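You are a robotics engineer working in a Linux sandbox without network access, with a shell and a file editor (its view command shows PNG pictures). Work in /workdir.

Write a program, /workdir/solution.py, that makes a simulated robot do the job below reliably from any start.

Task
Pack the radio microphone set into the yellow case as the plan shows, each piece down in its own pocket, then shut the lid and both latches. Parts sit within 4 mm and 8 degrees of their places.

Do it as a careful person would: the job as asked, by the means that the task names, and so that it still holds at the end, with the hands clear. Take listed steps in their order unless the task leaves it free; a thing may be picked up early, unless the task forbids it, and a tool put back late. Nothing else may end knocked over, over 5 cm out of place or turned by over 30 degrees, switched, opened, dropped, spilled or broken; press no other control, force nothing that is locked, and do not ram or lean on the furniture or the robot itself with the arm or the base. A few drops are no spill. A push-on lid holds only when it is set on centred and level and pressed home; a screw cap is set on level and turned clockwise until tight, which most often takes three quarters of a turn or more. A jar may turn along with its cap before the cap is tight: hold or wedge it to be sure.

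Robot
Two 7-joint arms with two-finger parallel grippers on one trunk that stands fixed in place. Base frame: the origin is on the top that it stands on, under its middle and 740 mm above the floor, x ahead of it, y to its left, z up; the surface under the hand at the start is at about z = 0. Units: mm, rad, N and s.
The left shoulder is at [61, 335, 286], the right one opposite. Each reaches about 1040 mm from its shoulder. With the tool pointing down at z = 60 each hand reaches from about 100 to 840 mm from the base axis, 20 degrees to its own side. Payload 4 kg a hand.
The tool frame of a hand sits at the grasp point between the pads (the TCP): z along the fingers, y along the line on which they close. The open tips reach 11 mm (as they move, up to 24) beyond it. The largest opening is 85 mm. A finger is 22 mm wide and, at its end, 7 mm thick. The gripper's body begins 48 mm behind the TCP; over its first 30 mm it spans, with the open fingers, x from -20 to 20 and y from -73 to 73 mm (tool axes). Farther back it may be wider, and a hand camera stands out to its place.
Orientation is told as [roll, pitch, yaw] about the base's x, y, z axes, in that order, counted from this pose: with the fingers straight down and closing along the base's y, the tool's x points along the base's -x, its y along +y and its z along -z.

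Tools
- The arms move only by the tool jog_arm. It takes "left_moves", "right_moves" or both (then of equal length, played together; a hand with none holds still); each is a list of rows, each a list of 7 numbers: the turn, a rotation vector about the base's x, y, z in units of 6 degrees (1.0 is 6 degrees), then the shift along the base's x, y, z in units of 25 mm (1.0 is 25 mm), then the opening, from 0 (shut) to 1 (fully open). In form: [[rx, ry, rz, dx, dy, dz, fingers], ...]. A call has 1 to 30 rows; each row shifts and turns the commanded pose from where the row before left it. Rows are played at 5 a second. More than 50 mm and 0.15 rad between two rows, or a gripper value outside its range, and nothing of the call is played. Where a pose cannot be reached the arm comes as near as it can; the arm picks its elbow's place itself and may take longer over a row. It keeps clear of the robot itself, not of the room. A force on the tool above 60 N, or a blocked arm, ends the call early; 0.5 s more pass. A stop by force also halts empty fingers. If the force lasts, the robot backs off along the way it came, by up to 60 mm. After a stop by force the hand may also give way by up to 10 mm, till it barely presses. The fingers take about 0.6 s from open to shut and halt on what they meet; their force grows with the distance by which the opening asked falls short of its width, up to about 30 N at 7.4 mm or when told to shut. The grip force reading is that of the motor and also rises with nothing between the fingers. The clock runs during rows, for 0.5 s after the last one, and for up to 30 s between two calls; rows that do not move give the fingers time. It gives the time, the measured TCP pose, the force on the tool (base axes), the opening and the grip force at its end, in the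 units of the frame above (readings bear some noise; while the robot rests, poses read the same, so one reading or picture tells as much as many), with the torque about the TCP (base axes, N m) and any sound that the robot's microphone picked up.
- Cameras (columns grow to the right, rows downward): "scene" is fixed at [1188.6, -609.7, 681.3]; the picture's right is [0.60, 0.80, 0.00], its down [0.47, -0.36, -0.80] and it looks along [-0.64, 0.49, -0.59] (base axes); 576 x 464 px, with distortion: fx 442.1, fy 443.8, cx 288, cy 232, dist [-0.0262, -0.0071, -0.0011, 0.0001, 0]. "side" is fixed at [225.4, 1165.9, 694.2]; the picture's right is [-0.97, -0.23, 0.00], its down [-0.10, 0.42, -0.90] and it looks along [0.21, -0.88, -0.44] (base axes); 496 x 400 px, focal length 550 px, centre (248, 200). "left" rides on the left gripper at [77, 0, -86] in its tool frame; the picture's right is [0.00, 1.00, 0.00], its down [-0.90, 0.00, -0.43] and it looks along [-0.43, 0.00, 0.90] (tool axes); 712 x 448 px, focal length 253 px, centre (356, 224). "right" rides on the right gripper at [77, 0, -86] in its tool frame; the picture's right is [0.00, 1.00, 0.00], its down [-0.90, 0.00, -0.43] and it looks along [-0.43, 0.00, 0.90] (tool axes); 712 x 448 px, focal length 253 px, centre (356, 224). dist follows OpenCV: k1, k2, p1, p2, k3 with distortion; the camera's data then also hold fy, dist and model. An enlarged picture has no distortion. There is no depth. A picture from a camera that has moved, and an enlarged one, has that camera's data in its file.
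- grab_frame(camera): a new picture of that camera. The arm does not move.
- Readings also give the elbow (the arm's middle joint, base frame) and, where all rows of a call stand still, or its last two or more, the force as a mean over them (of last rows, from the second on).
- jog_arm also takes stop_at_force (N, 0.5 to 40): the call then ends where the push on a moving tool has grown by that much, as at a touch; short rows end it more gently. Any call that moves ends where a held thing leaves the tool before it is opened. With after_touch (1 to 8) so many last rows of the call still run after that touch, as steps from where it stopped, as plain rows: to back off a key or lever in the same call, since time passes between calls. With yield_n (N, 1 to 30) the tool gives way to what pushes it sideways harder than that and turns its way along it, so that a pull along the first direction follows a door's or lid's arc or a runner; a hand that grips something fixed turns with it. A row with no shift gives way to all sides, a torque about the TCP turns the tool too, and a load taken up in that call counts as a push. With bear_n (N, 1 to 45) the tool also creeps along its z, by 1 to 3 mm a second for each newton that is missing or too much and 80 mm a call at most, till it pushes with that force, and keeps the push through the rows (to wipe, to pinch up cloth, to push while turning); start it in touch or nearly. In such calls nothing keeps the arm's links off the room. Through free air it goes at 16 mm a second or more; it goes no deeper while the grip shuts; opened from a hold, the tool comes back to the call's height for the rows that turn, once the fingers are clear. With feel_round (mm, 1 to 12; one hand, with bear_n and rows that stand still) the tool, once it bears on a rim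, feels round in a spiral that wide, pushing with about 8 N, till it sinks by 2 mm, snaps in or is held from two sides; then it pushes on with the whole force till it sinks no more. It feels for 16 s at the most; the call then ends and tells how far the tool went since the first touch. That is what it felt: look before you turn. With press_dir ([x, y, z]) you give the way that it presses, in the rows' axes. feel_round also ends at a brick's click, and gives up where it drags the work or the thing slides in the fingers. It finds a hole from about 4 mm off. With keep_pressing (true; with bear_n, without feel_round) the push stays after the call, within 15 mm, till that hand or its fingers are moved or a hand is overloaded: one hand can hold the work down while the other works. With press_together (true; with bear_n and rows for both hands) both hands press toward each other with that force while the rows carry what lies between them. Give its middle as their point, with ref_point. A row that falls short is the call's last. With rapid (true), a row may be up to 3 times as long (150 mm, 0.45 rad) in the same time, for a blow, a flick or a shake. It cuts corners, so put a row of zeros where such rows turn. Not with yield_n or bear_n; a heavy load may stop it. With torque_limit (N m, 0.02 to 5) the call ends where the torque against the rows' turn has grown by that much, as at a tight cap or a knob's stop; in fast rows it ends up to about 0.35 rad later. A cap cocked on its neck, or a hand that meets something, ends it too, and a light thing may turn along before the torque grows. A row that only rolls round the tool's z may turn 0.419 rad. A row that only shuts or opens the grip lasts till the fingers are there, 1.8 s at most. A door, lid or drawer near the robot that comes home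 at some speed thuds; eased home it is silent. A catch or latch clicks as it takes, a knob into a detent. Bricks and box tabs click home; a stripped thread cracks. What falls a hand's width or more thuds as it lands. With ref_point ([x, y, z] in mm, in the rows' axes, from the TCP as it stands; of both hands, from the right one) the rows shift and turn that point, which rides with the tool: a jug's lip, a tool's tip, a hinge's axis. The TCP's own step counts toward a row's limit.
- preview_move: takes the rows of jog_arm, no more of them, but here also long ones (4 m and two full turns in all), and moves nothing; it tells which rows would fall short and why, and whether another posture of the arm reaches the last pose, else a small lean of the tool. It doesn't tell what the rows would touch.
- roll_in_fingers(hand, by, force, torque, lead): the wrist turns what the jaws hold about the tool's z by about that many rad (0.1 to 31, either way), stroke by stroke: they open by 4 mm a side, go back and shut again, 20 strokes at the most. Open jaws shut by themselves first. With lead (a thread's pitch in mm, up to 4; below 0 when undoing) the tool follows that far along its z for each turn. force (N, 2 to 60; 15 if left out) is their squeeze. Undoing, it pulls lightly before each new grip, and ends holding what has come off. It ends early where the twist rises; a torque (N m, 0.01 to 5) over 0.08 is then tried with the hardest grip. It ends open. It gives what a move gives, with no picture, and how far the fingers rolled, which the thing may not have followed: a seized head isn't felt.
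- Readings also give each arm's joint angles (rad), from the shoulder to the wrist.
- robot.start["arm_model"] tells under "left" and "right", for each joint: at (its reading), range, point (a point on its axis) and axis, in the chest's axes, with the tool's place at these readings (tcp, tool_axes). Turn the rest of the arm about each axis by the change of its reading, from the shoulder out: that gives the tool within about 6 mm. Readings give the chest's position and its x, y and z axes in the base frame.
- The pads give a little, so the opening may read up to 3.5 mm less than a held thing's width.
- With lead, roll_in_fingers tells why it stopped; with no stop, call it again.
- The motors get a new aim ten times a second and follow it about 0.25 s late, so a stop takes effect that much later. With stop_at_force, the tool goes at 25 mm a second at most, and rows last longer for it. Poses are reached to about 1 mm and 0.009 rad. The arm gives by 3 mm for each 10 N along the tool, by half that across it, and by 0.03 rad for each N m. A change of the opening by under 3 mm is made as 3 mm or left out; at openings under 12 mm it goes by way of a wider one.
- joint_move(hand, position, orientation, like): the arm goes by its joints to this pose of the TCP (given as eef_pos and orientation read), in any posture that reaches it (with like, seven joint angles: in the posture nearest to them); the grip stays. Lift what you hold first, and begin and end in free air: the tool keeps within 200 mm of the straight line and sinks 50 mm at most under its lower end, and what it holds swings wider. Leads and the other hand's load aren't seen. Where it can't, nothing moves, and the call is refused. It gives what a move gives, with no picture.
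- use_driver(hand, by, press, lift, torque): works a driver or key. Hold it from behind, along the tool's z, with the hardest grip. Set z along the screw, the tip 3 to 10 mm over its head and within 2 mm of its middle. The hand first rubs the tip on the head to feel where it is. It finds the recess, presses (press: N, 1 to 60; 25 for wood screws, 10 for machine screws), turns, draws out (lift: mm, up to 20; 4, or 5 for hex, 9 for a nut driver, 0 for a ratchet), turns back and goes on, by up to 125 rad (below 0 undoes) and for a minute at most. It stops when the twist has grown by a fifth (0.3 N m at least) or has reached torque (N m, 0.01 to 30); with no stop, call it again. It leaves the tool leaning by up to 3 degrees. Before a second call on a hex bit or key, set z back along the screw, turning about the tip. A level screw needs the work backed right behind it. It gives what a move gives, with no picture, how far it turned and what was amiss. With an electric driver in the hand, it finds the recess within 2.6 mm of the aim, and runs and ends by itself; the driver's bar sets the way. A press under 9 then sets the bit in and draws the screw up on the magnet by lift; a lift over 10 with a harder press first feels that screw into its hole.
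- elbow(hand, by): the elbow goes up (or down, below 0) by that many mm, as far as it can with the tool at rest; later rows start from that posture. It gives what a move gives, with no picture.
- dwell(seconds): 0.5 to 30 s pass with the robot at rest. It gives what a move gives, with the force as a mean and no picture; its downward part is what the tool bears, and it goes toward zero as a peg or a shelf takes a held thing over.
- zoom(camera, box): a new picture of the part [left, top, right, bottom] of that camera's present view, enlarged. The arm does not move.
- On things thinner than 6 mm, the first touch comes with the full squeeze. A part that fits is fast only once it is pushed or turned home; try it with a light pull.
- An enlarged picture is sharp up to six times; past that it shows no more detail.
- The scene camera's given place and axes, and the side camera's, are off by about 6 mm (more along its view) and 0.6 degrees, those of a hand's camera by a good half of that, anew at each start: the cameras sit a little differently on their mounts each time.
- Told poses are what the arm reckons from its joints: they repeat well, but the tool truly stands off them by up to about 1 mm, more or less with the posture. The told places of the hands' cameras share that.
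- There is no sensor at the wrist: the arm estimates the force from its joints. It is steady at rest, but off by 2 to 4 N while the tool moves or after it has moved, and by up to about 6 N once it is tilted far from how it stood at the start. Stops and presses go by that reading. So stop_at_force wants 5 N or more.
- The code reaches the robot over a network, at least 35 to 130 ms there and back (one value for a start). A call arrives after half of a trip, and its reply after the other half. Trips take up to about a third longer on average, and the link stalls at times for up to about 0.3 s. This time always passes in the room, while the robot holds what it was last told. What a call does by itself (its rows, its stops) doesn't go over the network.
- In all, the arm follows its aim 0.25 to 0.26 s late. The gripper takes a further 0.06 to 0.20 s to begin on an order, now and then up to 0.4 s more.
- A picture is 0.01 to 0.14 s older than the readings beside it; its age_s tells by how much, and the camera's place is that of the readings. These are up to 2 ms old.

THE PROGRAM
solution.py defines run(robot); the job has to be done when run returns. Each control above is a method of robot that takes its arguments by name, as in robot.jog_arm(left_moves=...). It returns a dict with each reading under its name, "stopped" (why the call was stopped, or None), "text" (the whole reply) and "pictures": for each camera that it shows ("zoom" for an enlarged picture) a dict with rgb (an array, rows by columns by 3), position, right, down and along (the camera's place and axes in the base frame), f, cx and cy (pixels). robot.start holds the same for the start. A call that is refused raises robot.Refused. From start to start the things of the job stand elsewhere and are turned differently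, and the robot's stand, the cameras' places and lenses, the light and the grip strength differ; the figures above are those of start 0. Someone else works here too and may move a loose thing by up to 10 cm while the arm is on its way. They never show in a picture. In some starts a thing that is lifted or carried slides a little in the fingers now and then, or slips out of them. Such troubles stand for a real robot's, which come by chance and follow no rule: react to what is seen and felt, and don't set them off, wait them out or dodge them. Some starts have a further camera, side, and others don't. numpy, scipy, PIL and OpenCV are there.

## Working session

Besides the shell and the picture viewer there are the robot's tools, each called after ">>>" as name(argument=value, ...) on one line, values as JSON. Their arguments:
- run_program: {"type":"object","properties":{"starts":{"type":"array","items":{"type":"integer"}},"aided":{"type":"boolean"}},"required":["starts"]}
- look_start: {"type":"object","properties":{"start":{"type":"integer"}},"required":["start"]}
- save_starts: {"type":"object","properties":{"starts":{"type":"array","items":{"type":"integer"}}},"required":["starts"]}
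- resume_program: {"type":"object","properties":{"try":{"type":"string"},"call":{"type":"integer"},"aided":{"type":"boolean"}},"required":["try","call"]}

Start 0 reads:
time_s: 0.0
left_eef_pos: [535.2, 94.0, 258.4]
left_orientation: [0.0, 0.0, 0.0]
left_contact_force: [0.0, 0.0, 0.0]
left_ft_torque: [0.0, 0.0, 0.0]
left_opening: 85.2
left_gripper_force: 0.1
left_joint angles: [0.18, 0.621, -0.522, 1.229, 0.3, 1.367, 2.461]
left_elbow: [300.1, 293.0, 629.9]
right_eef_pos: [360.9, -284.6, 350.5]
right_orientation: [0.001, 0.0, 0.0]
right_contact_force: [0.0, 0.0, 0.0]
right_ft_torque: [0.0, 0.0, 0.0]
right_opening: 85.2
right_gripper_force: 0.1
right_joint angles: [1.981, -0.543, 1.194, 1.761, 0.499, 1.593, 2.313]
right_elbow: [153.1, -520.9, 649.2]
chest position: [0.1, -0.0, 285.7]
chest axes: [[1.0, 0.0, 0.0], [0.0, 1.0, 0.0], [0.0, 0.0, 1.0]]
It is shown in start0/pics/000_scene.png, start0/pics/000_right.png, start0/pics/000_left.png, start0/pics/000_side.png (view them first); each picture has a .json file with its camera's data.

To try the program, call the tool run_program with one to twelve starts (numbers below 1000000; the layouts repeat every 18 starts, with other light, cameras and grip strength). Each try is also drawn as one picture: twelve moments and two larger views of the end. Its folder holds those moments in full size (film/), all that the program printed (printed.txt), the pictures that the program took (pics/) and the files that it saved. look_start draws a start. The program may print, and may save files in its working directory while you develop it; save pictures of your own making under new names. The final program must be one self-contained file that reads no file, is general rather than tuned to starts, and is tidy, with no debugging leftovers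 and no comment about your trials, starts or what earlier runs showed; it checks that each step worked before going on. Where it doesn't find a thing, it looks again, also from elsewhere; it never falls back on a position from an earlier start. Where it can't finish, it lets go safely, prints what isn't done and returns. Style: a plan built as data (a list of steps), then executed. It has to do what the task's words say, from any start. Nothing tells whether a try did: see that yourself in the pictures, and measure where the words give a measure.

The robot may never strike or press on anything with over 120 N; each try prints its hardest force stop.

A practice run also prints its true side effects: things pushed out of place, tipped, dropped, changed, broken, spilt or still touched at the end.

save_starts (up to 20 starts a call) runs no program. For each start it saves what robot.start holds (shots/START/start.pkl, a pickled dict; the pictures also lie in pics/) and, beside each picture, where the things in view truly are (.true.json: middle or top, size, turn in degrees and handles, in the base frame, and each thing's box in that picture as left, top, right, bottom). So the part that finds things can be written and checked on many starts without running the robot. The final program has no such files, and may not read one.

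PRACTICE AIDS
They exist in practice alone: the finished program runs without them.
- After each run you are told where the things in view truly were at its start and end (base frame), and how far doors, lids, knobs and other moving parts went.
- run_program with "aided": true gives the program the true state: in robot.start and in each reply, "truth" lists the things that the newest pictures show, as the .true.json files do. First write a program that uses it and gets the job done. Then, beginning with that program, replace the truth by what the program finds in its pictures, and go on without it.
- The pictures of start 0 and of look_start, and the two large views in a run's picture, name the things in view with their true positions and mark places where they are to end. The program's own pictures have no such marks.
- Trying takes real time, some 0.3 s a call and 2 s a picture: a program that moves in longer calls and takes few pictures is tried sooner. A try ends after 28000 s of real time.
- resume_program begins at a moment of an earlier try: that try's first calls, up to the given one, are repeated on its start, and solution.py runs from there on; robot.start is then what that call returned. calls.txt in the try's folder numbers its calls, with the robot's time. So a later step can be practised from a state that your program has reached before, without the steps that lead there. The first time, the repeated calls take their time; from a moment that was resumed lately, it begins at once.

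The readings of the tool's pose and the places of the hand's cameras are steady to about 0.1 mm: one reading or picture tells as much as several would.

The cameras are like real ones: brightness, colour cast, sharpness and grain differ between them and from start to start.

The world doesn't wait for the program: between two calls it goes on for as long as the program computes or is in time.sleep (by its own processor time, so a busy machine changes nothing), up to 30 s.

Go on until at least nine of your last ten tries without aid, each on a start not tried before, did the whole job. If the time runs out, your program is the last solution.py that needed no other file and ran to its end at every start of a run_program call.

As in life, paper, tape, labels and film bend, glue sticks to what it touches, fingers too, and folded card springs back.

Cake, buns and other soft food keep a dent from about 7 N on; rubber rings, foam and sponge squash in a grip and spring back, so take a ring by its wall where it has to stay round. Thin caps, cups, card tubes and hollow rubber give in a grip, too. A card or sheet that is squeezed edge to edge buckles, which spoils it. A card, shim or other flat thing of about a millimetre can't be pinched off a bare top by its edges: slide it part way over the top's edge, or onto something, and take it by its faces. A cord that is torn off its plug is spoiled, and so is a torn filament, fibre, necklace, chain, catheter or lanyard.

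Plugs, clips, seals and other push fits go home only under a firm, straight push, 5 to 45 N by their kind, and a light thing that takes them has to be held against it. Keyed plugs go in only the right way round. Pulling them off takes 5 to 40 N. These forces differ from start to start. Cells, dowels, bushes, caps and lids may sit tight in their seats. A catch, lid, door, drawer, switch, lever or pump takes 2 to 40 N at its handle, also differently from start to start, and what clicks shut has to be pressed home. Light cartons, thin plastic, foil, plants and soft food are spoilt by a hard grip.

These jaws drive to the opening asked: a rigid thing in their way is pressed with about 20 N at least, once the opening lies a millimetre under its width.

```bash
cd /workdir; ls -laR . | head -50; for f in start0/pics/*.json; do echo $f; cat $f; echo; done; nproc; free -g; python3 -V; pip list 2>/dev/null
```

```text
.:
total 16
drwxr-xr-x  4 agent agent 4096 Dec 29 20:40 .
drwxr-xr-x 22 root  root  4096 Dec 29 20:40 ..
drwxr-xr-x  2 agent agent 4096 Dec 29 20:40 pics
drwxr-xr-x  3 agent agent 4096 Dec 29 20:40 start0

./pics:
total 8
drwxr-xr-x 2 agent agent 4096 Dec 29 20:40 .
drwxr-xr-x 4 agent agent 4096 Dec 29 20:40 ..

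./start0:
total 12
drwxr-xr-x 3 agent agent 4096 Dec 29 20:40 .
drwxr-xr-x 4 agent agent 4096 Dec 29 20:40 ..
drwxr-xr-x 2 agent agent 4096 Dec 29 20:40 pics

./start0/pics:
total 1776
drwxr-xr-x 2 agent agent   4096 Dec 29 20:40 .
drwxr-xr-x 3 agent agent   4096 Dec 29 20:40 ..
-rw-r--r-- 1 agent agent    193 Jan  1  1970 000_left.json
-rw-r--r-- 1 agent agent 463283 Jan  1  1970 000_left.png
-rw-r--r-- 1 agent agent    194 Jan  1  1970 000_right.json
-rw-r--r-- 1 agent agent 532569 Jan  1  1970 000_right.png
-rw-r--r-- 1 agent agent    275 Jan  1  1970 000_scene.json
-rw-r--r-- 1 agent agent 413182 Jan  1  1970 000_scene.png
-rw-r--r-- 1 agent agent    195 Jan  1  1970 000_side.json
-rw-r--r-- 1 agent agent 375344 Jan  1  1970 000_side.png
start0/pics/000_left.json
{"position": [458.6, 93.3, 343.7], "right": [-0.0015, 1.0, -0.0027], "down": [0.9028, 0.0026, 0.4301], "along": [0.4301, -0.0019, -0.9029], "f": 252.8, "cx": 356.0, "cy": 224.0, "age_s": 0.129}
start0/pics/000_right.json
{"position": [285.1, -284.7, 436.7], "right": [-0.0007, 1.0, -0.0009], "down": [0.9026, 0.001, 0.4305], "along": [0.4305, -0.0005, -0.9026], "f": 252.8, "cx": 356.0, "cy": 224.0, "age_s": 0.117}
start0/pics/000_scene.json
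{"position": [1188.6, -609.7, 681.3], "right": [0.6045, 0.7966, 0.0], "down": [0.4732, -0.3591, -0.8044], "along": [-0.6409, 0.4863, -0.594], "f": 442.1, "cx": 288.0, "cy": 232.0, "fy": 443.8, "dist": [-0.0262, -0.0071, -0.0011, 0.0001, 0], "model": "radial", "age_s": 0.132}
start0/pics/000_side.json
{"position": [225.4, 1165.9, 694.2], "right": [-0.9727, -0.232, 0.0], "down": [-0.1013, 0.4248, -0.8996], "along": [0.2087, -0.875, -0.4367], "f": 549.5, "cx": 248.0, "cy": 200.0, "age_s": 0.119}
2
               total        used        free      shared  buff/cache   available
Mem:               3           0           3           0           0           3
Swap:              0           0           0
Python 3.13.15
```

View /workdir/start0/pics/000_scene.png

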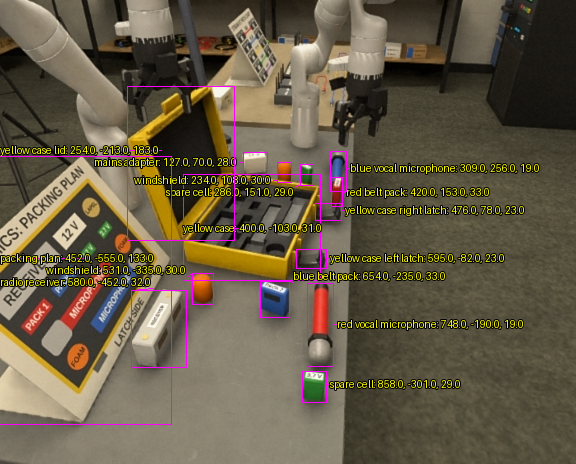

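View /workdir/start0/pics/000_right.png

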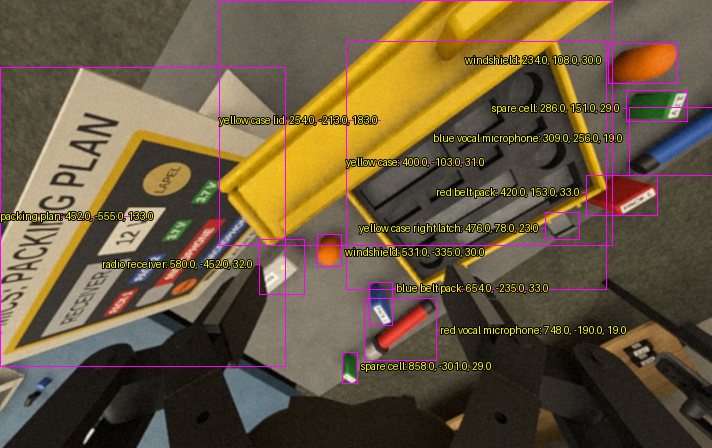

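View /workdir/start0/pics/000_left.png

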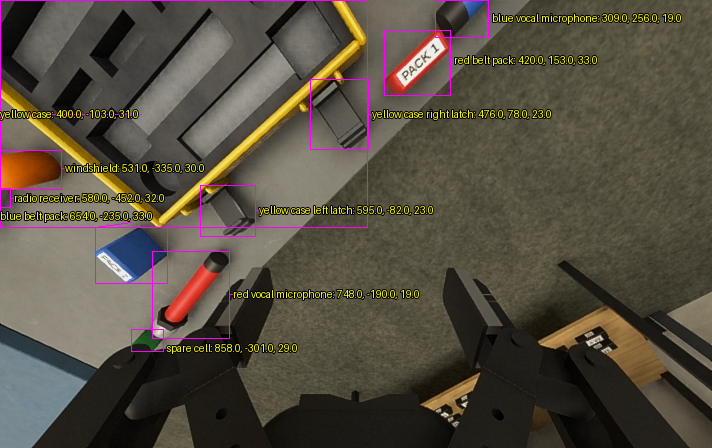

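View /workdir/start0/pics/000_side.png

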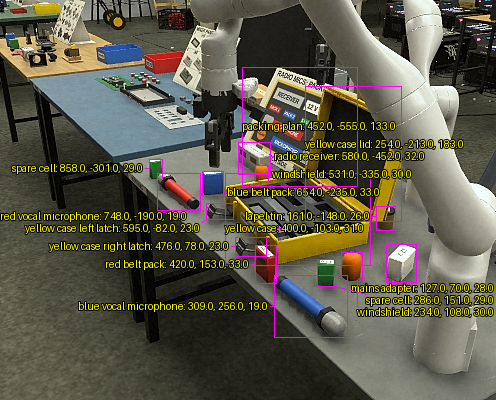

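>>> save_starts(starts=[0,1,2,3,4,5,6,7,8,9,10,11,12,13,14,15,16,17])

```text
shots/0: start.pkl, pics/000_scene.true.json, pics/000_right.true.json, pics/000_left.true.json, pics/000_side.true.json
shots/1: start.pkl, pics/000_scene.true.json, pics/000_right.true.json, pics/000_left.true.json, pics/000_side.true.json
shots/2: start.pkl, pics/000_scene.true.json, pics/000_right.true.json, pics/000_left.true.json, pics/000_side.true.json
shots/3: start.pkl, pics/000_scene.true.json, pics/000_right.true.json, pics/000_left.true.json, pics/000_side.true.json
shots/4: start.pkl, pics/000_scene.true.json, pics/000_right.true.json, pics/000_left.true.json, pics/000_side.true.json
shots/5: start.pkl, pics/000_scene.true.json, pics/000_right.true.json, pics/000_left.true.json, pics/000_side.true.json
shots/6: start.pkl, pics/000_scene.true.json, pics/000_right.true.json, pics/000_left.true.json, pics/000_side.true.json
shots/7: start.pkl, pics/000_scene.true.json, pics/000_right.true.json, pics/000_left.true.json, pics/000_side.true.json
shots/8: start.pkl, pics/000_scene.true.json, pics/000_right.true.json, pics/000_left.true.json, pics/000_side.true.json
shots/9: start.pkl, pics/000_scene.true.json, pics/000_right.true.json, pics/000_left.true.json, pics/000_side.true.json
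shots/10: start.pkl, pics/000_scene.true.json, pics/000_right.true.json, pics/000_left.true.json, pics/000_side.true.json
shots/11: start.pkl, pics/000_scene.true.json, pics/000_right.true.json, pics/000_left.true.json, pics/000_side.true.json
shots/12: start.pkl, pics/000_scene.true.json, pics/000_right.true.json, pics/000_left.true.json, pics/000_side.true.json
shots/13: start.pkl, pics/000_scene.true.json, pics/000_right.true.json, pics/000_left.true.json, pics/000_side.true.json
shots/14: start.pkl, pics/000_scene.true.json, pics/000_right.true.json, pics/000_left.true.json, pics/000_side.true.json
shots/15: start.pkl, pics/000_scene.true.json, pics/000_right.true.json, pics/000_left.true.json, pics/000_side.true.json
shots/16: start.pkl, pics/000_scene.true.json, pics/000_right.true.json, pics/000_left.true.json, pics/000_side.true.json
shots/17: start.pkl, pics/000_scene.true.json, pics/000_right.true.json, pics/000_left.true.json, pics/000_side.true.json
```

```bash
cd /workdir; ls -R shots/0; cat shots/0/pics/000_scene.true.json; echo; cat shots/0/pics/000_side.true.json; python3 -c "
import pickle
d=pickle.load(open('shots/0/start.pkl','rb'))
for k,v in d.items():
    if k=='pictures':
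        for c,p in v.items(): print(c,{a:(b if a!='rgb' else b.shape) for a,b in p.items()})
    else: print(k,v)
import numpy,scipy,cv2,PIL
print(numpy.__version__,scipy.__version__,cv2.__version__,PIL.__version__)
"
```

```text
shots/0:
pics
start.pkl

shots/0/pics:
000_left.json
000_left.png
000_left.true.json
000_right.json
000_right.png
000_right.true.json
000_scene.json
000_scene.png
000_scene.true.json
000_side.json
000_side.png
000_side.true.json
{"time_s": 0.0, "things": [{"name": "yellow case", "centre": [400.0, -103.0, 31.0], "size": [330.0, 250.0, 62.0], "yaw": 127.0, "tilt": 0, "foot_top_z": [0.0, 62.0], "box": [183, 174, 320, 280]}, {"name": "radio receiver", "centre": [580.0, -452.0, 32.0], "size": [140.0, 42.0, 64.0], "yaw": 132.0, "tilt": 0, "foot_top_z": [0.0, 64.0], "box": [131, 290, 186, 367]}, {"name": "mains adapter", "centre": [127.0, 70.0, 28.0], "size": [70.0, 36.0, 56.0], "yaw": 66.0, "tilt": 0, "foot_top_z": [0.0, 56.0], "box": [243, 152, 267, 174]}, {"name": "lapel tin", "centre": [161.0, -148.0, 26.0], "size": [42.0, 42.0, 52.0], "yaw": 93.0, "tilt": 0, "foot_top_z": [0.0, 52.0]}, {"name": "red belt pack", "centre": [420.0, 153.0, 33.0], "size": [58.0, 22.0, 66.0], "yaw": 131.0, "tilt": 0, "foot_top_z": [0.0, 66.0], "box": [331, 177, 342, 206]}, {"name": "blue belt pack", "centre": [654.0, -235.0, 33.0], "size": [58.0, 22.0, 66.0], "yaw": 28.0, "tilt": 0, "foot_top_z": [0.0, 66.0], "box": [260, 281, 289, 317]}, {"name": "spare cell", "centre": [858.0, -301.0, 29.0], "size": [36.0, 20.0, 58.0], "yaw": 42.0, "tilt": 0, "foot_top_z": [0.0, 58.0], "box": [302, 371, 326, 402]}, {"name": "spare cell", "centre": [286.0, 151.0, 29.0], "size": [36.0, 20.0, 58.0], "yaw": 6.0, "tilt": 0, "foot_top_z": [0.0, 58.0], "box": [300, 164, 313, 185]}, {"name":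 "windshield", "centre": [531.0, -335.0, 30.0], "size": [42.0, 42.0, 60.0], "yaw": -28.0, "tilt": 0, "foot_top_z": [0.0, 60.0], "box": [192, 273, 213, 304]}, {"name": "windshield", "centre": [234.0, 108.0, 30.0], "size": [42.0, 42.0, 60.0], "yaw": 117.0, "tilt": 0, "foot_top_z": [0.0, 60.0], "box": [277, 162, 291, 182]}, {"name": "red vocal microphone", "centre": [748.0, -190.0, 19.0], "size": [202.0, 48.0, 42.0], "yaw": -42.0, "tilt": 2, "foot_top_z": [-6.0, 43.0], "box": [307, 283, 333, 366]}, {"name": "blue vocal microphone", "centre": [309.0, 256.0, 19.0], "size": [202.0, 48.0, 42.0], "yaw": 135.0, "tilt": 2, "foot_top_z": [-6.0, 43.0], "box": [330, 151, 346, 191]}, {"name": "yellow case lid", "centre": [254.0, -213.0, 183.0], "handles": [[242.0, -221.0, 323.0]], "moves": "turns", "axis": [0.6, -0.8, 0.0], "pivot": [300.0, -178.0, 62.0], "now": 100.0, "shut_open": [0.0, 100.0], "box": [127, 86, 234, 240]}, {"name": "yellow case right latch", "centre": [476.0, 78.0, 23.0], "handles": [[494.0, 92.0, 21.0]], "moves": "turns", "axis": [-0.6, 0.8, 0.0], "pivot": [444.0, 54.0, 22.0], "now": 70.0, "shut_open": [0.0, 70.0], "box": [315, 203, 341, 220]}, {"name": "yellow case left latch", "centre": [595.0, -82.0, 23.0], "handles": [[614.0, -69.0, 21.0]], "moves": "turns", "axis": [-0.6, 0.8, 0.0], "pivot": [564.0, -106.0, 22.0], "now": 70.0, "shut_open": [0.0, 70.0], "box": [296, 249, 326, 268]}, {"name": "packing plan", "centre": [452.0, -555.0, 133.0], "size": [420.0, 193.0, 265.0], "yaw": 135.0, "tilt": 0, "foot_top_z": [0.0, 265.0], "box": [-5, 156, 171, 424]}]}
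{"time_s": 0.0, "things": [{"name": "yellow case", "centre": [400.0, -103.0, 31.0], "size": [330.0, 250.0, 62.0], "yaw": 127.0, "tilt": 0, "foot_top_z": [0.0, 62.0], "box": [225, 173, 370, 265]}, {"name": "radio receiver", "centre": [580.0, -452.0, 32.0], "size": [140.0, 42.0, 64.0], "yaw": 132.0, "tilt": 0, "foot_top_z": [0.0, 64.0], "box": [238, 142, 270, 174]}, {"name": "mains adapter", "centre": [127.0, 70.0, 28.0], "size": [70.0, 36.0, 56.0], "yaw": 66.0, "tilt": 0, "foot_top_z": [0.0, 56.0], "box": [386, 244, 416, 282]}, {"name": "lapel tin", "centre": [161.0, -148.0, 26.0], "size": [42.0, 42.0, 52.0], "yaw": 93.0, "tilt": 0, "foot_top_z": [0.0, 52.0], "box": [376, 206, 395, 230]}, {"name": "red belt pack", "centre": [420.0, 153.0, 33.0], "size": [58.0, 22.0, 66.0], "yaw": 131.0, "tilt": 0, "foot_top_z": [0.0, 66.0], "box": [255, 245, 276, 283]}, {"name": "blue belt pack", "centre": [654.0, -235.0, 33.0], "size": [58.0, 22.0, 66.0], "yaw": 28.0, "tilt": 0, "foot_top_z": [0.0, 66.0], "box": [202, 171, 223, 195]}, {"name": "spare cell", "centre": [858.0, -301.0, 29.0], "size": [36.0, 20.0, 58.0], "yaw": 42.0, "tilt": 0, "foot_top_z": [0.0, 58.0], "box": [149, 159, 162, 179]}, {"name": "spare cell", "centre": [286.0, 151.0, 29.0], "size": [36.0, 20.0, 58.0], "yaw": 6.0, "tilt": 0, "foot_top_z": [0.0, 58.0], "box": [317, 259, 335, 286]}, {"name": "windshield", "centre": [531.0, -335.0, 30.0], "size": [42.0, 42.0, 60.0], "yaw": -28.0, "tilt": 0, "foot_top_z": [0.0, 60.0], "box": [255, 165, 268, 181]}, {"name": "windshield", "centre": [234.0, 108.0, 30.0], "size": [42.0, 42.0, 60.0], "yaw": 117.0, "tilt": 0, "foot_top_z": [0.0, 60.0], "box": [341, 252, 362, 281]}, {"name": "red vocal microphone", "centre": [748.0, -190.0, 19.0], "size": [202.0, 48.0, 42.0], "yaw": -42.0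, "tilt": 2, "foot_top_z": [-6.0, 43.0], "box": [157, 173, 200, 210]}, {"name": "blue vocal microphone", "centre": [309.0, 256.0, 19.0], "size": [202.0, 48.0, 42.0], "yaw": 135.0, "tilt": 2, "foot_top_z": [-6.0, 43.0], "box": [274, 275, 347, 337]}, {"name": "yellow case lid", "centre": [254.0, -213.0, 183.0], "handles": [[242.0, -221.0, 323.0]], "moves": "turns", "axis": [0.6, -0.8, 0.0], "pivot": [300.0, -178.0, 62.0], "now": 100.0, "shut_open": [0.0, 100.0], "box": [305, 86, 401, 221]}, {"name": "yellow case right latch", "centre": [476.0, 78.0, 23.0], "handles": [[494.0, 92.0, 21.0]], "moves": "turns", "axis": [-0.6, 0.8, 0.0], "pivot": [444.0, 54.0, 22.0], "now": 70.0, "shut_open": [0.0, 70.0], "box": [235, 237, 266, 256]}, {"name": "yellow case left latch", "centre": [595.0, -82.0, 23.0], "handles": [[614.0, -69.0, 21.0]], "moves": "turns", "axis": [-0.6, 0.8, 0.0], "pivot": [564.0, -106.0, 22.0], "now": 70.0, "shut_open": [0.0, 70.0], "box": [206, 203, 233, 219]}, {"name": "packing plan", "centre": [452.0, -555.0, 133.0], "size": [420.0, 193.0, 265.0], "yaw": 135.0, "tilt": 0, "foot_top_z": [0.0, 265.0], "box": [242, 67, 357, 186]}]}stopped None
text time_s: 0.0
left_eef_pos: [535.2, 94.0, 258.4]
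left_orientation: [0.0, 0.0, 0.0]
left_contact_force: [0.0, 0.0, 0.0]
left_ft_torque: [0.0, 0.0, 0.0]
left_opening: 85.2
left_gripper_force: 0.1
left_joint angles: [0.18, 0.621, -0.522, 1.229, 0.3, 1.367, 2.461]
left_elbow: [300.1, 293.0, 629.9]
right_eef_pos: [360.9, -284.6, 350.5]
right_orientation: [0.001, 0.0, 0.0]
right_contact_force: [0.0, 0.0, 0.0]
right_ft_torque: [0.0, 0.0, 0.0]
right_opening: 85.2
right_gripper_force: 0.1
right_joint angles: [1.981, -0.543, 1.194, 1.761, 0.499, 1.593, 2.313]
right_elbow: [153.1, -520.9, 649.2]
chest position: [0.1, -0.0, 285.7]
chest axes: [[1.0, 0.0, 0.0], [0.0, 1.0, 0.0], [0.0, 0.0, 1.0]]
time_s 0.0
left_eef_pos [535.2, 94.0, 258.4]
left_orientation [0.0, 0.0, 0.0]
left_contact_force [0.0, 0.0, 0.0]
left_ft_torque [0.0, 0.0, 0.0]
left_opening 85.2
left_gripper_force 0.1
left_joint angles [0.18, 0.621, -0.522, 1.229, 0.3, 1.367, 2.461]
left_elbow [300.1, 293.0, 629.9]
right_eef_pos [360.9, -284.6, 350.5]
right_orientation [0.001, 0.0, 0.0]
right_contact_force [0.0, 0.0, 0.0]
right_ft_torque [0.0, 0.0, 0.0]
right_opening 85.2
right_gripper_force 0.1
right_joint angles [1.981, -0.543, 1.194, 1.761, 0.499, 1.593, 2.313]
right_elbow [153.1, -520.9, 649.2]
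chest position [0.1, -0.0, 285.7]
chest axes [[1.0, 0.0, 0.0], [0.0, 1.0, 0.0], [0.0, 0.0, 1.0]]
scene {'position': array([1188.6, -609.7,  681.3]), 'right': array([0.6045, 0.7966, 0.    ]), 'down': array([ 0.4732, -0.3591, -0.8044]), 'along': array([-0.6409,  0.4863, -0.594 ]), 'f': 442.1, 'cx': 288.0, 'cy': 232.0, 'fy': 443.8, 'dist': array([-0.0262, -0.0071, -0.0011,  0.0001,  0.    ]), 'model': 'radial', 'age_s': 0.132, 'rgb': (464, 576, 3)}
right {'position': array([ 285.1, -284.7,  436.7]), 'right': array([-7.e-04,  1.e+00, -9.e-04]), 'down': array([0.9026, 0.001 , 0.4305]), 'along': array([ 4.305e-01, -5.000e-04, -9.026e-01]), 'f': 252.8, 'cx': 356.0, 'cy': 224.0, 'age_s': 0.117, 'rgb': (448, 712, 3)}
left {'position': array([458.6,  93.3, 343.7]), 'right': array([-0.0015,  1.    , -0.0027]), 'down': array([0.9028, 0.0026, 0.4301]), 'along': array([ 0.4301, -0.0019, -0.9029]), 'f': 252.8, 'cx': 356.0, 'cy': 224.0, 'age_s': 0.129, 'rgb': (448, 712, 3)}
side {'position': array([ 225.4, 1165.9,  694.2]), 'right': array([-0.9727, -0.232 ,  0.    ]), 'down': array([-0.1013,  0.4248, -0.8996]), 'along': array([ 0.2087, -0.875 , -0.4367]), 'f': 549.5, 'cx': 248.0, 'cy': 200.0, 'age_s': 0.119, 'rgb': (400, 496, 3)}
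arm_model {'left': {'at': [0.17925, 0.62169, -0.52255, 1.22836, 0.30037, 1.36694, 2.46126], 'range': [[-3.05433, 3.05433], [-2.19911, 2.19911], [-3.05433, 3.05433], [0.03491, 2.53073], [-3.05433, 3.05433], [-2.04204, 2.04204], [-3.05433, 3.05433]], 'point': [[60.0, 330.0, -128.3], [61.0, 335.3, 0.0], [182.7, 319.7, 171.0], [299.7, 292.9, 343.9], [454.9, 159.6, 303.6], [535.5, 94.2, 282.1], [535.3, 94.0, 114.7]], 'axis': [[0.0, 0.0, -1.0], [0.1783, 0.984, 0.0], [0.5731, -0.1038, 0.8129], [0.5537, 0.7804, -0.2907], [0.7615, -0.6157, -0.2024], [0.6286, 0.7778, -0.001], [-0.0006, -0.0008, -1.0]], 'slides': [False, False, False, False, False, False, False], 'tcp': [535.2, 93.8, -27.4], 'tool_axes': [[-1.0, -0.0006, 0.0006], [-0.0006, 1.0, -0.0008], [-0.0006, -0.0008, -1.0]]}, 'right': {'at': [1.98043, -0.5421, 1.19415, 1.76121, 0.49969, 1.59418, 2.31274], 'range': [[-3.05433, 3.05433], [-2.19911, 2.19911], [-3.05433, 3.05433], [0.03491, 2.53073], [-3.05433, 3.05433], [-2.04204, 2.04204], [-3.05433, 3.05433]], 'point': [[60.0, -330.0, -128.3], [64.9, -327.9, 0.0], [114.0, -424.9, 180.3], [153.0, -520.7, 363.5], [289.7, -363.4, 371.6], [361.1, -285.2, 374.2], [360.9, -284.9, 206.8]], 'axis': [[0.0, 0.0, 1.0], [-0.9173, -0.3982, 0.0], [-0.2054, 0.4732, -0.8567], [-0.6546, 0.5842, 0.4797], [-0.6755, -0.737, -0.0242], [-0.7372, 0.6756, 0.0007], [0.0, -0.001, 1.0]], 'slides': [False, False, False, False, False, False, False], 'tcp': [360.9, -284.7, 64.7], 'tool_axes': [[-1.0, -0.0001, 0.0], [-0.0001, 1.0, 0.001], [0.0, 0.001, -1.0]]}}
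2.3.5 1.16.1 4.12.0 12.3.0
```

```bash
cd /workdir; mkdir -p dev out; cat > dev/summ.py <<'E'
import json,glob,pickle,numpy as np
for s in range(18):
    th={}
    for f in glob.glob(f'shots/{s}/pics/*.true.json'):
        for t in json.load(open(f))['things']:
            th[(t['name'],tuple(t['centre']))]=t
    d=pickle.load(open(f'shots/{s}/start.pkl','rb'))
    c=[t for t in th.values() if t['name']=='yellow case'][0]
    print('=====',s,'cams',list(d['pictures']),'L',d['left_eef_pos'],'R',d['right_eef_pos'], d['pictures']['scene']['position'], d['chest position'])
    a=np.radians(c['yaw']); R=np.array([[np.cos(a),np.sin(a)],[-np.sin(a),np.cos(a)]])
    for k in sorted(th):
        t=th[k]
        rel=R@(np.array(t['centre'][:2])-c['centre'][:2])
        print('  ',t['name'],t['centre'],t.get('size',''),t.get('yaw',''),t.get('now',''),'rel',rel.round(0))
E
python3 dev/summ.py > out/summ.txt; head -120 out/summ.txt
```

```text
===== 0 cams ['scene', 'right', 'left', 'side'] L [535.2, 94.0, 258.4] R [360.9, -284.6, 350.5] [1188.6 -609.7  681.3] [0.1, -0.0, 285.7]
   blue belt pack [654.0, -235.0, 33.0] [58.0, 22.0, 66.0] 28.0  rel [-258. -123.]
   blue vocal microphone [309.0, 256.0, 19.0] [202.0, 48.0, 42.0] 135.0  rel [ 341. -143.]
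   lapel tin [161.0, -148.0, 26.0] [42.0, 42.0, 52.0] 93.0  rel [108. 218.]
   mains adapter [127.0, 70.0, 28.0] [70.0, 36.0, 56.0] 66.0  rel [302. 114.]
   packing plan [452.0, -555.0, 133.0] [420.0, 193.0, 265.0] 135.0  rel [-392.  230.]
   radio receiver [580.0, -452.0, 32.0] [140.0, 42.0, 64.0] 132.0  rel [-387.   66.]
   red belt pack [420.0, 153.0, 33.0] [58.0, 22.0, 66.0] 131.0  rel [ 192. -170.]
   red vocal microphone [748.0, -190.0, 19.0] [202.0, 48.0, 42.0] -42.0  rel [-279. -226.]
   spare cell [286.0, 151.0, 29.0] [36.0, 20.0, 58.0] 6.0  rel [271. -62.]
   spare cell [858.0, -301.0, 29.0] [36.0, 20.0, 58.0] 42.0  rel [-434. -247.]
   windshield [234.0, 108.0, 30.0] [42.0, 42.0, 60.0] 117.0  rel [268.   6.]
   windshield [531.0, -335.0, 30.0] [42.0, 42.0, 60.0] -28.0  rel [-264.   35.]
   yellow case [400.0, -103.0, 31.0] [330.0, 250.0, 62.0] 127.0  rel [0. 0.]
   yellow case left latch [595.0, -82.0, 23.0]   70.0 rel [-101. -168.]
   yellow case lid [254.0, -213.0, 183.0]   100.0 rel [  0. 183.]
   yellow case right latch [476.0, 78.0, 23.0]   70.0 rel [  99. -170.]
===== 1 cams ['scene', 'right', 'left', 'side'] L [540.0, 60.1, 316.9] R [518.9, -383.6, 283.6] [1167.  -275.5  856.2] [0.0, -0.1, 285.9]
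   blue belt pack [629.0, -288.0, 33.0] [58.0, 22.0, 66.0] -89.0  rel [-221.  -30.]
   blue vocal microphone [353.0, 205.0, 19.0] [202.0, 48.0, 42.0] 136.0  rel [ 330. -155.]
   lapel tin [175.0, 194.0, 26.0] [42.0, 42.0, 52.0] 147.0  rel [441. -15.]
   mains adapter [240.0, 15.0, 28.0] [70.0, 36.0, 56.0] -59.0  rel [265.  56.]
   packing plan [433.0, -571.0, 133.0] [420.0, 193.0, 265.0] 137.0  rel [-300.  305.]
   radio receiver [541.0, -444.0, 32.0] [140.0, 42.0, 64.0] -43.0  rel [-278.  140.]
   red belt pack [302.0, 86.0, 33.0] [58.0, 22.0, 66.0] 1.0  rel [276. -37.]
   red vocal microphone [808.0, -257.0, 19.0] [202.0, 48.0, 42.0] -40.0  rel [-318. -184.]
   spare cell [200.0, 117.0, 29.0] [36.0, 20.0, 58.0] -102.0  rel [367.  18.]
   spare cell [700.0, -467.0, 29.0] [36.0, 20.0, 58.0] 150.0  rel [-401.   37.]
   windshield [72.0, 93.0, 30.0] [42.0, 42.0, 60.0] 131.0  rel [435. 129.]
   windshield [730.0, -377.0, 30.0] [42.0, 42.0, 60.0] -80.0  rel [-354.  -45.]
   yellow case [459.0, -144.0, 31.0] [330.0, 250.0, 62.0] 132.0  rel [0. 0.]
   yellow case left latch [651.0, -104.0, 23.0]   70.0 rel [ -99. -169.]
   yellow case lid [324.0, -267.0, 183.0]   100.0 rel [ -1. 183.]
   yellow case right latch [516.0, 44.0, 23.0]   70.0 rel [ 102. -168.]
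===== 2 cams ['scene', 'right', 'left', 'side'] L [430.8, 160.8, 308.5] R [467.2, -277.6, 359.6] [1165.  -239.4  854.2] [0.2, 0.1, 285.6]
   blue belt pack [643.0, -301.0, 33.0] [58.0, 22.0, 66.0] 134.0  rel [-290.  -21.]
   blue vocal microphone [314.0, 251.0, 19.0] [202.0, 48.0, 42.0] 132.0  rel [ 335. -168.]
   lapel tin [-3.0, 176.0, 26.0] [42.0, 42.0, 52.0] 136.0  rel [502. 112.]
   mains adapter [246.0, 64.0, 28.0] [70.0, 36.0, 56.0] -48.0  rel [248.  11.]
   packing plan [423.0, -542.0, 133.0] [420.0, 193.0, 265.0] 135.0  rel [-311.  304.]
   radio receiver [579.0, -425.0, 32.0] [140.0, 42.0, 64.0] 70.0  rel [-335.  111.]
   red belt pack [93.0, 108.0, 33.0] [58.0, 22.0, 66.0] 156.0  rel [386.  90.]
   red vocal microphone [742.0, -204.0, 19.0] [202.0, 48.0, 42.0] -47.0  rel [-289. -160.]
   spare cell [316.0, 128.0, 29.0] [36.0, 20.0, 58.0] -124.0  rel [245. -84.]
   spare cell [515.0, -378.0, 29.0] [36.0, 20.0, 58.0] 59.0  rel [-257.  124.]
   windshield [150.0, 212.0, 30.0] [42.0, 42.0, 60.0] 81.0  rel [421. -23.]
   windshield [656.0, -221.0, 30.0] [42.0, 42.0, 60.0] 107.0  rel [-242.  -86.]
   yellow case [426.0, -107.0, 31.0] [330.0, 250.0, 62.0] 134.0  rel [0. 0.]
   yellow case left latch [617.0, -61.0, 23.0]   70.0 rel [-100. -169.]
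   yellow case lid [295.0, -235.0, 183.0]   100.0 rel [ -1. 183.]
   yellow case right latch [477.0, 82.0, 23.0]   70.0 rel [ 101. -168.]
===== 3 cams ['scene', 'right', 'left', 'side'] L [535.8, 89.4, 269.3] R [559.1, -378.4, 253.6] [1861.7 -488.8 1062.9] [-0.1, -0.1, 285.7]
   blue belt pack [585.0, -221.0, 33.0] [58.0, 22.0, 66.0] 81.0  rel [-220.  -47.]
   blue vocal microphone [318.0, 241.0, 19.0] [202.0, 48.0, 42.0] 129.0  rel [ 296. -185.]
   lapel tin [249.0, 125.0, 26.0] [42.0, 42.0, 52.0] 95.0  rel [262. -54.]
   mains adapter [136.0, -113.0, 28.0] [70.0, 36.0, 56.0] 99.0  rel [174. 194.]
   packing plan [442.0, -516.0, 133.0] [420.0, 193.0, 265.0] 134.0  rel [-327.  262.]
   radio receiver [759.0, -381.0, 32.0] [140.0, 42.0, 64.0] -180.0  rel [-456.  -57.]
   red belt pack [187.0, 76.0, 33.0] [58.0, 22.0, 66.0] -73.0  rel [272.  24.]
   red vocal microphone [760.0, -207.0, 19.0] [202.0, 48.0, 42.0] -44.0  rel [-334. -181.]
   spare cell [152.0, 263.0, 29.0] [36.0, 20.0, 58.0] -71.0  rel [429. -83.]
   spare cell [525.0, -293.0, 29.0] [36.0, 20.0, 58.0] 94.0  rel [-228.   46.]
   windshield [127.0, 127.0, 30.0] [42.0, 42.0, 60.0] 5.0  rel [350.  30.]
   windshield [686.0, -263.0, 30.0] [42.0, 42.0, 60.0] 28.0  rel [-321.  -89.]
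   yellow case [396.0, -99.0, 31.0] [330.0, 250.0, 62.0] 135.0  rel [0. 0.]
   yellow case left latch [586.0, -50.0, 23.0]   70.0 rel [-100. -169.]
   yellow case lid [267.0, -228.0, 183.0]   100.0 rel [ -0. 182.]
   yellow case right latch [445.0, 91.0, 23.0]   70.0 rel [ 100. -169.]
===== 4 cams ['scene', 'right', 'left', 'side'] L [360.8, 106.2, 351.7] R [487.9, -240.1, 311.0] [1.2058e+03 5.0000e-01 9.6750e+02] [-0.0, -0.1, 285.9]
   blue belt pack [736.0, -270.0, 33.0] [58.0, 22.0, 66.0] 108.0  rel [-366. -126.]
   blue vocal microphone [323.0, 233.0, 19.0] [202.0, 48.0, 42.0] 132.0  rel [ 282. -178.]
   lapel tin [146.0, -9.0, 26.0] [42.0, 42.0, 52.0] 7.0  rel [231. 117.]
   mains adapter [-40.0, 157.0, 28.0] [70.0, 36.0, 56.0] -146.0  rel [480. 136.]
   packing plan [442.0, -584.0, 133.0] [420.0, 193.0, 265.0] 137.0  rel [-388.  304.]
   radio receiver [643.0, -338.0, 32.0] [140.0, 42.0, 64.0] 126.0  rel [-351.  -12.]
   red belt pack [234.0, 83.0, 33.0] [58.0, 22.0, 66.0] 49.0  rel [236. -10.]
   red vocal microphone [761.0, -183.0, 19.0] [202.0, 48.0, 42.0] -45.0  rel [-321. -204.]
   spare cell [100.0, 135.0, 29.0] [36.0, 20.0, 58.0] 142.0  rel [367.  50.]
   spare cell [636.0, -83.0, 29.0] [36.0, 20.0, 58.0] -63.0  rel [-162. -184.]
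   windshield [176.0, 164.0, 30.0] [42.0, 42.0, 60.0] -52.0  rel [335. -25.]
   windshield [503.0, -358.0, 30.0] [42.0, 42.0, 60.0] 1.0  rel [-268.  103.]
   yellow case [391.0, -94.0, 31.0] [330.0, 250.0, 62.0] 134.0  rel [0. 0.]
   yellow case left latch [582.0, -47.0, 23.0]   70.0 rel [ -99. -170.]
   yellow case lid [260.0, -221.0, 183.0]   100.0 rel [ -0. 182.]
   yellow case right latch [442.0, 96.0, 23.0]   70.0 rel [ 101. -169.]
===== 5 cams ['scene', 'right', 'left', 'side'] L [445.8, 109.7, 275.3] R [451.5, -303.0, 321.7] [1172.9 -113.9  950.1] [-0.0, -0.0, 285.8]
   blue belt pack [800.0, -347.0, 33.0] [58.0, 22.0, 66.0] 26.0  rel [-412. -110.]
   blue vocal microphone [330.0, 211.0, 19.0] [202.0, 48.0, 42.0] 137.0  rel [ 315. -173.]
   lapel tin [108.0, 47.0, 26.0] [42.0, 42.0, 52.0] 3.0  rel [356. 100.]
   mains adapter [186.0, -42.0, 28.0] [70.0, 36.0, 56.0] -126.0  rel [238. 108.]
   packing plan [460.0, -635.0, 133.0] [420.0, 193.0, 265.0] 138.0  rel [-375.  334.]
   radio receiver [582.0, -405.0, 32.0] [140.0, 42.0, 64.0] 77.0  rel [-298.   85.]
   red belt pack [229.0, 24.0, 33.0] [58.0, 22.0, 66.0] 126.0  rel [255.  31.]
   red vocal microphone [793.0, -235.0, 19.0] [202.0, 48.0, 42.0] -47.0  rel [-327. -185.]
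   spare cell [438.0, 117.0, 29.0] [36.0, 20.0, 58.0] -118.0  rel [ 173. -182.]
   spare cell [645.0, -246.0, 29.0] [36.0, 20.0, 58.0] 64.0  rel [-231.  -72.]
   windshield [231.0, 205.0, 30.0] [42.0, 42.0, 60.0] -134.0  rel [381. -98.]
   windshield [564.0, -28.0, 30.0] [42.0, 42.0, 60.0] 125.0  rel [ -19. -169.]
   yellow case [431.0, -134.0, 31.0] [330.0, 250.0, 62.0] 135.0  rel [0. 0.]
   yellow case left latch [622.0, -85.0, 23.0]   70.0 rel [-100. -170.]
   yellow case lid [302.0, -263.0, 183.0]   100.0 rel [ -0. 182.]
   yellow case right latch [480.0, 56.0, 23.0]   70.0 rel [ 100. -169.]
===== 6 cams ['scene', 'right', 'left', 'side'] L [537.1, 81.7, 301.2] R [382.7, -255.8, 341.4] [1743.1 -637.7 1267.4] [0.1, 0.1, 285.8]
   blue belt pack [656.0, -349.0, 33.0] [58.0, 22.0, 66.0] -147.0  rel [-367.    3.]
   blue vocal microphone [291.0, 249.0, 19.0] [202.0, 48.0, 42.0] 139.0  rel [ 317. -150.]
   lapel tin [169.0, 146.0, 26.0] [42.0, 42.0, 52.0] -73.0  rel [327.   9.]
   mains adapter [161.0, 3.0, 28.0] [70.0, 36.0, 56.0] 37.0  rel [230. 114.]
   packing plan [492.0, -564.0, 133.0] [420.0, 193.0, 265.0] 132.0  rel [-408.  270.]
   radio receiver [543.0, -378.0, 32.0] [140.0, 42.0, 64.0] -63.0  rel [-309.  104.]
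   red belt pack [97.0, -38.0, 33.0] [58.0, 22.0, 66.0] 120.0  rel [245. 189.]
   red vocal microphone [713.0, -180.0, 19.0] [202.0, 48.0, 42.0] -60.0  rel [-285. -156.]
   spare cell [256.0, 186.0, 29.0] [36.0, 20.0, 58.0] -60.0  rel [296. -81.]
   spare cell [719.0, -383.0, 29.0] [36.0, 20.0, 58.0] -169.0  rel [-435.  -19.]
   windshield [267.0, 84.0, 30.0] [42.0, 42.0, 60.0] 32.0  rel [215. -18.]
   windshield [679.0, -438.0, 30.0] [42.0, 42.0, 60.0] -70.0  rel [-447.   48.]
   yellow case [403.0, -83.0, 31.0] [330.0, 250.0, 62.0] 134.0  rel [0. 0.]
   yellow case left latch [594.0, -38.0, 23.0]   70.0 rel [-100. -169.]
   yellow case lid [271.0, -209.0, 183.0]   100.0 rel [  1. 182.]
   yellow case right latch [456.0, 107.0, 23.0]   70.0 rel [ 100. -170.]
===== 7 cams ['scene', 'right', 'left', 'side'] L [449.1, 99.2, 269.9] R [462.7, -286.3, 306.5] [  4.1 143.9 996.9] [-0.1, 0.1, 285.8]
```

```bash
cd /workdir; python3 -c "
from PIL import Image
for k in range(2):
    M=Image.new('RGB',(576*3,464*3))
    for i in range(9):
        M.paste(Image.open(f'shots/{k*9+i}/pics/000_scene.png'),((i%3)*576,(i//3)*464))
    M.save(f'out/scene{k}.png')
"
```

```text
(no output)
```

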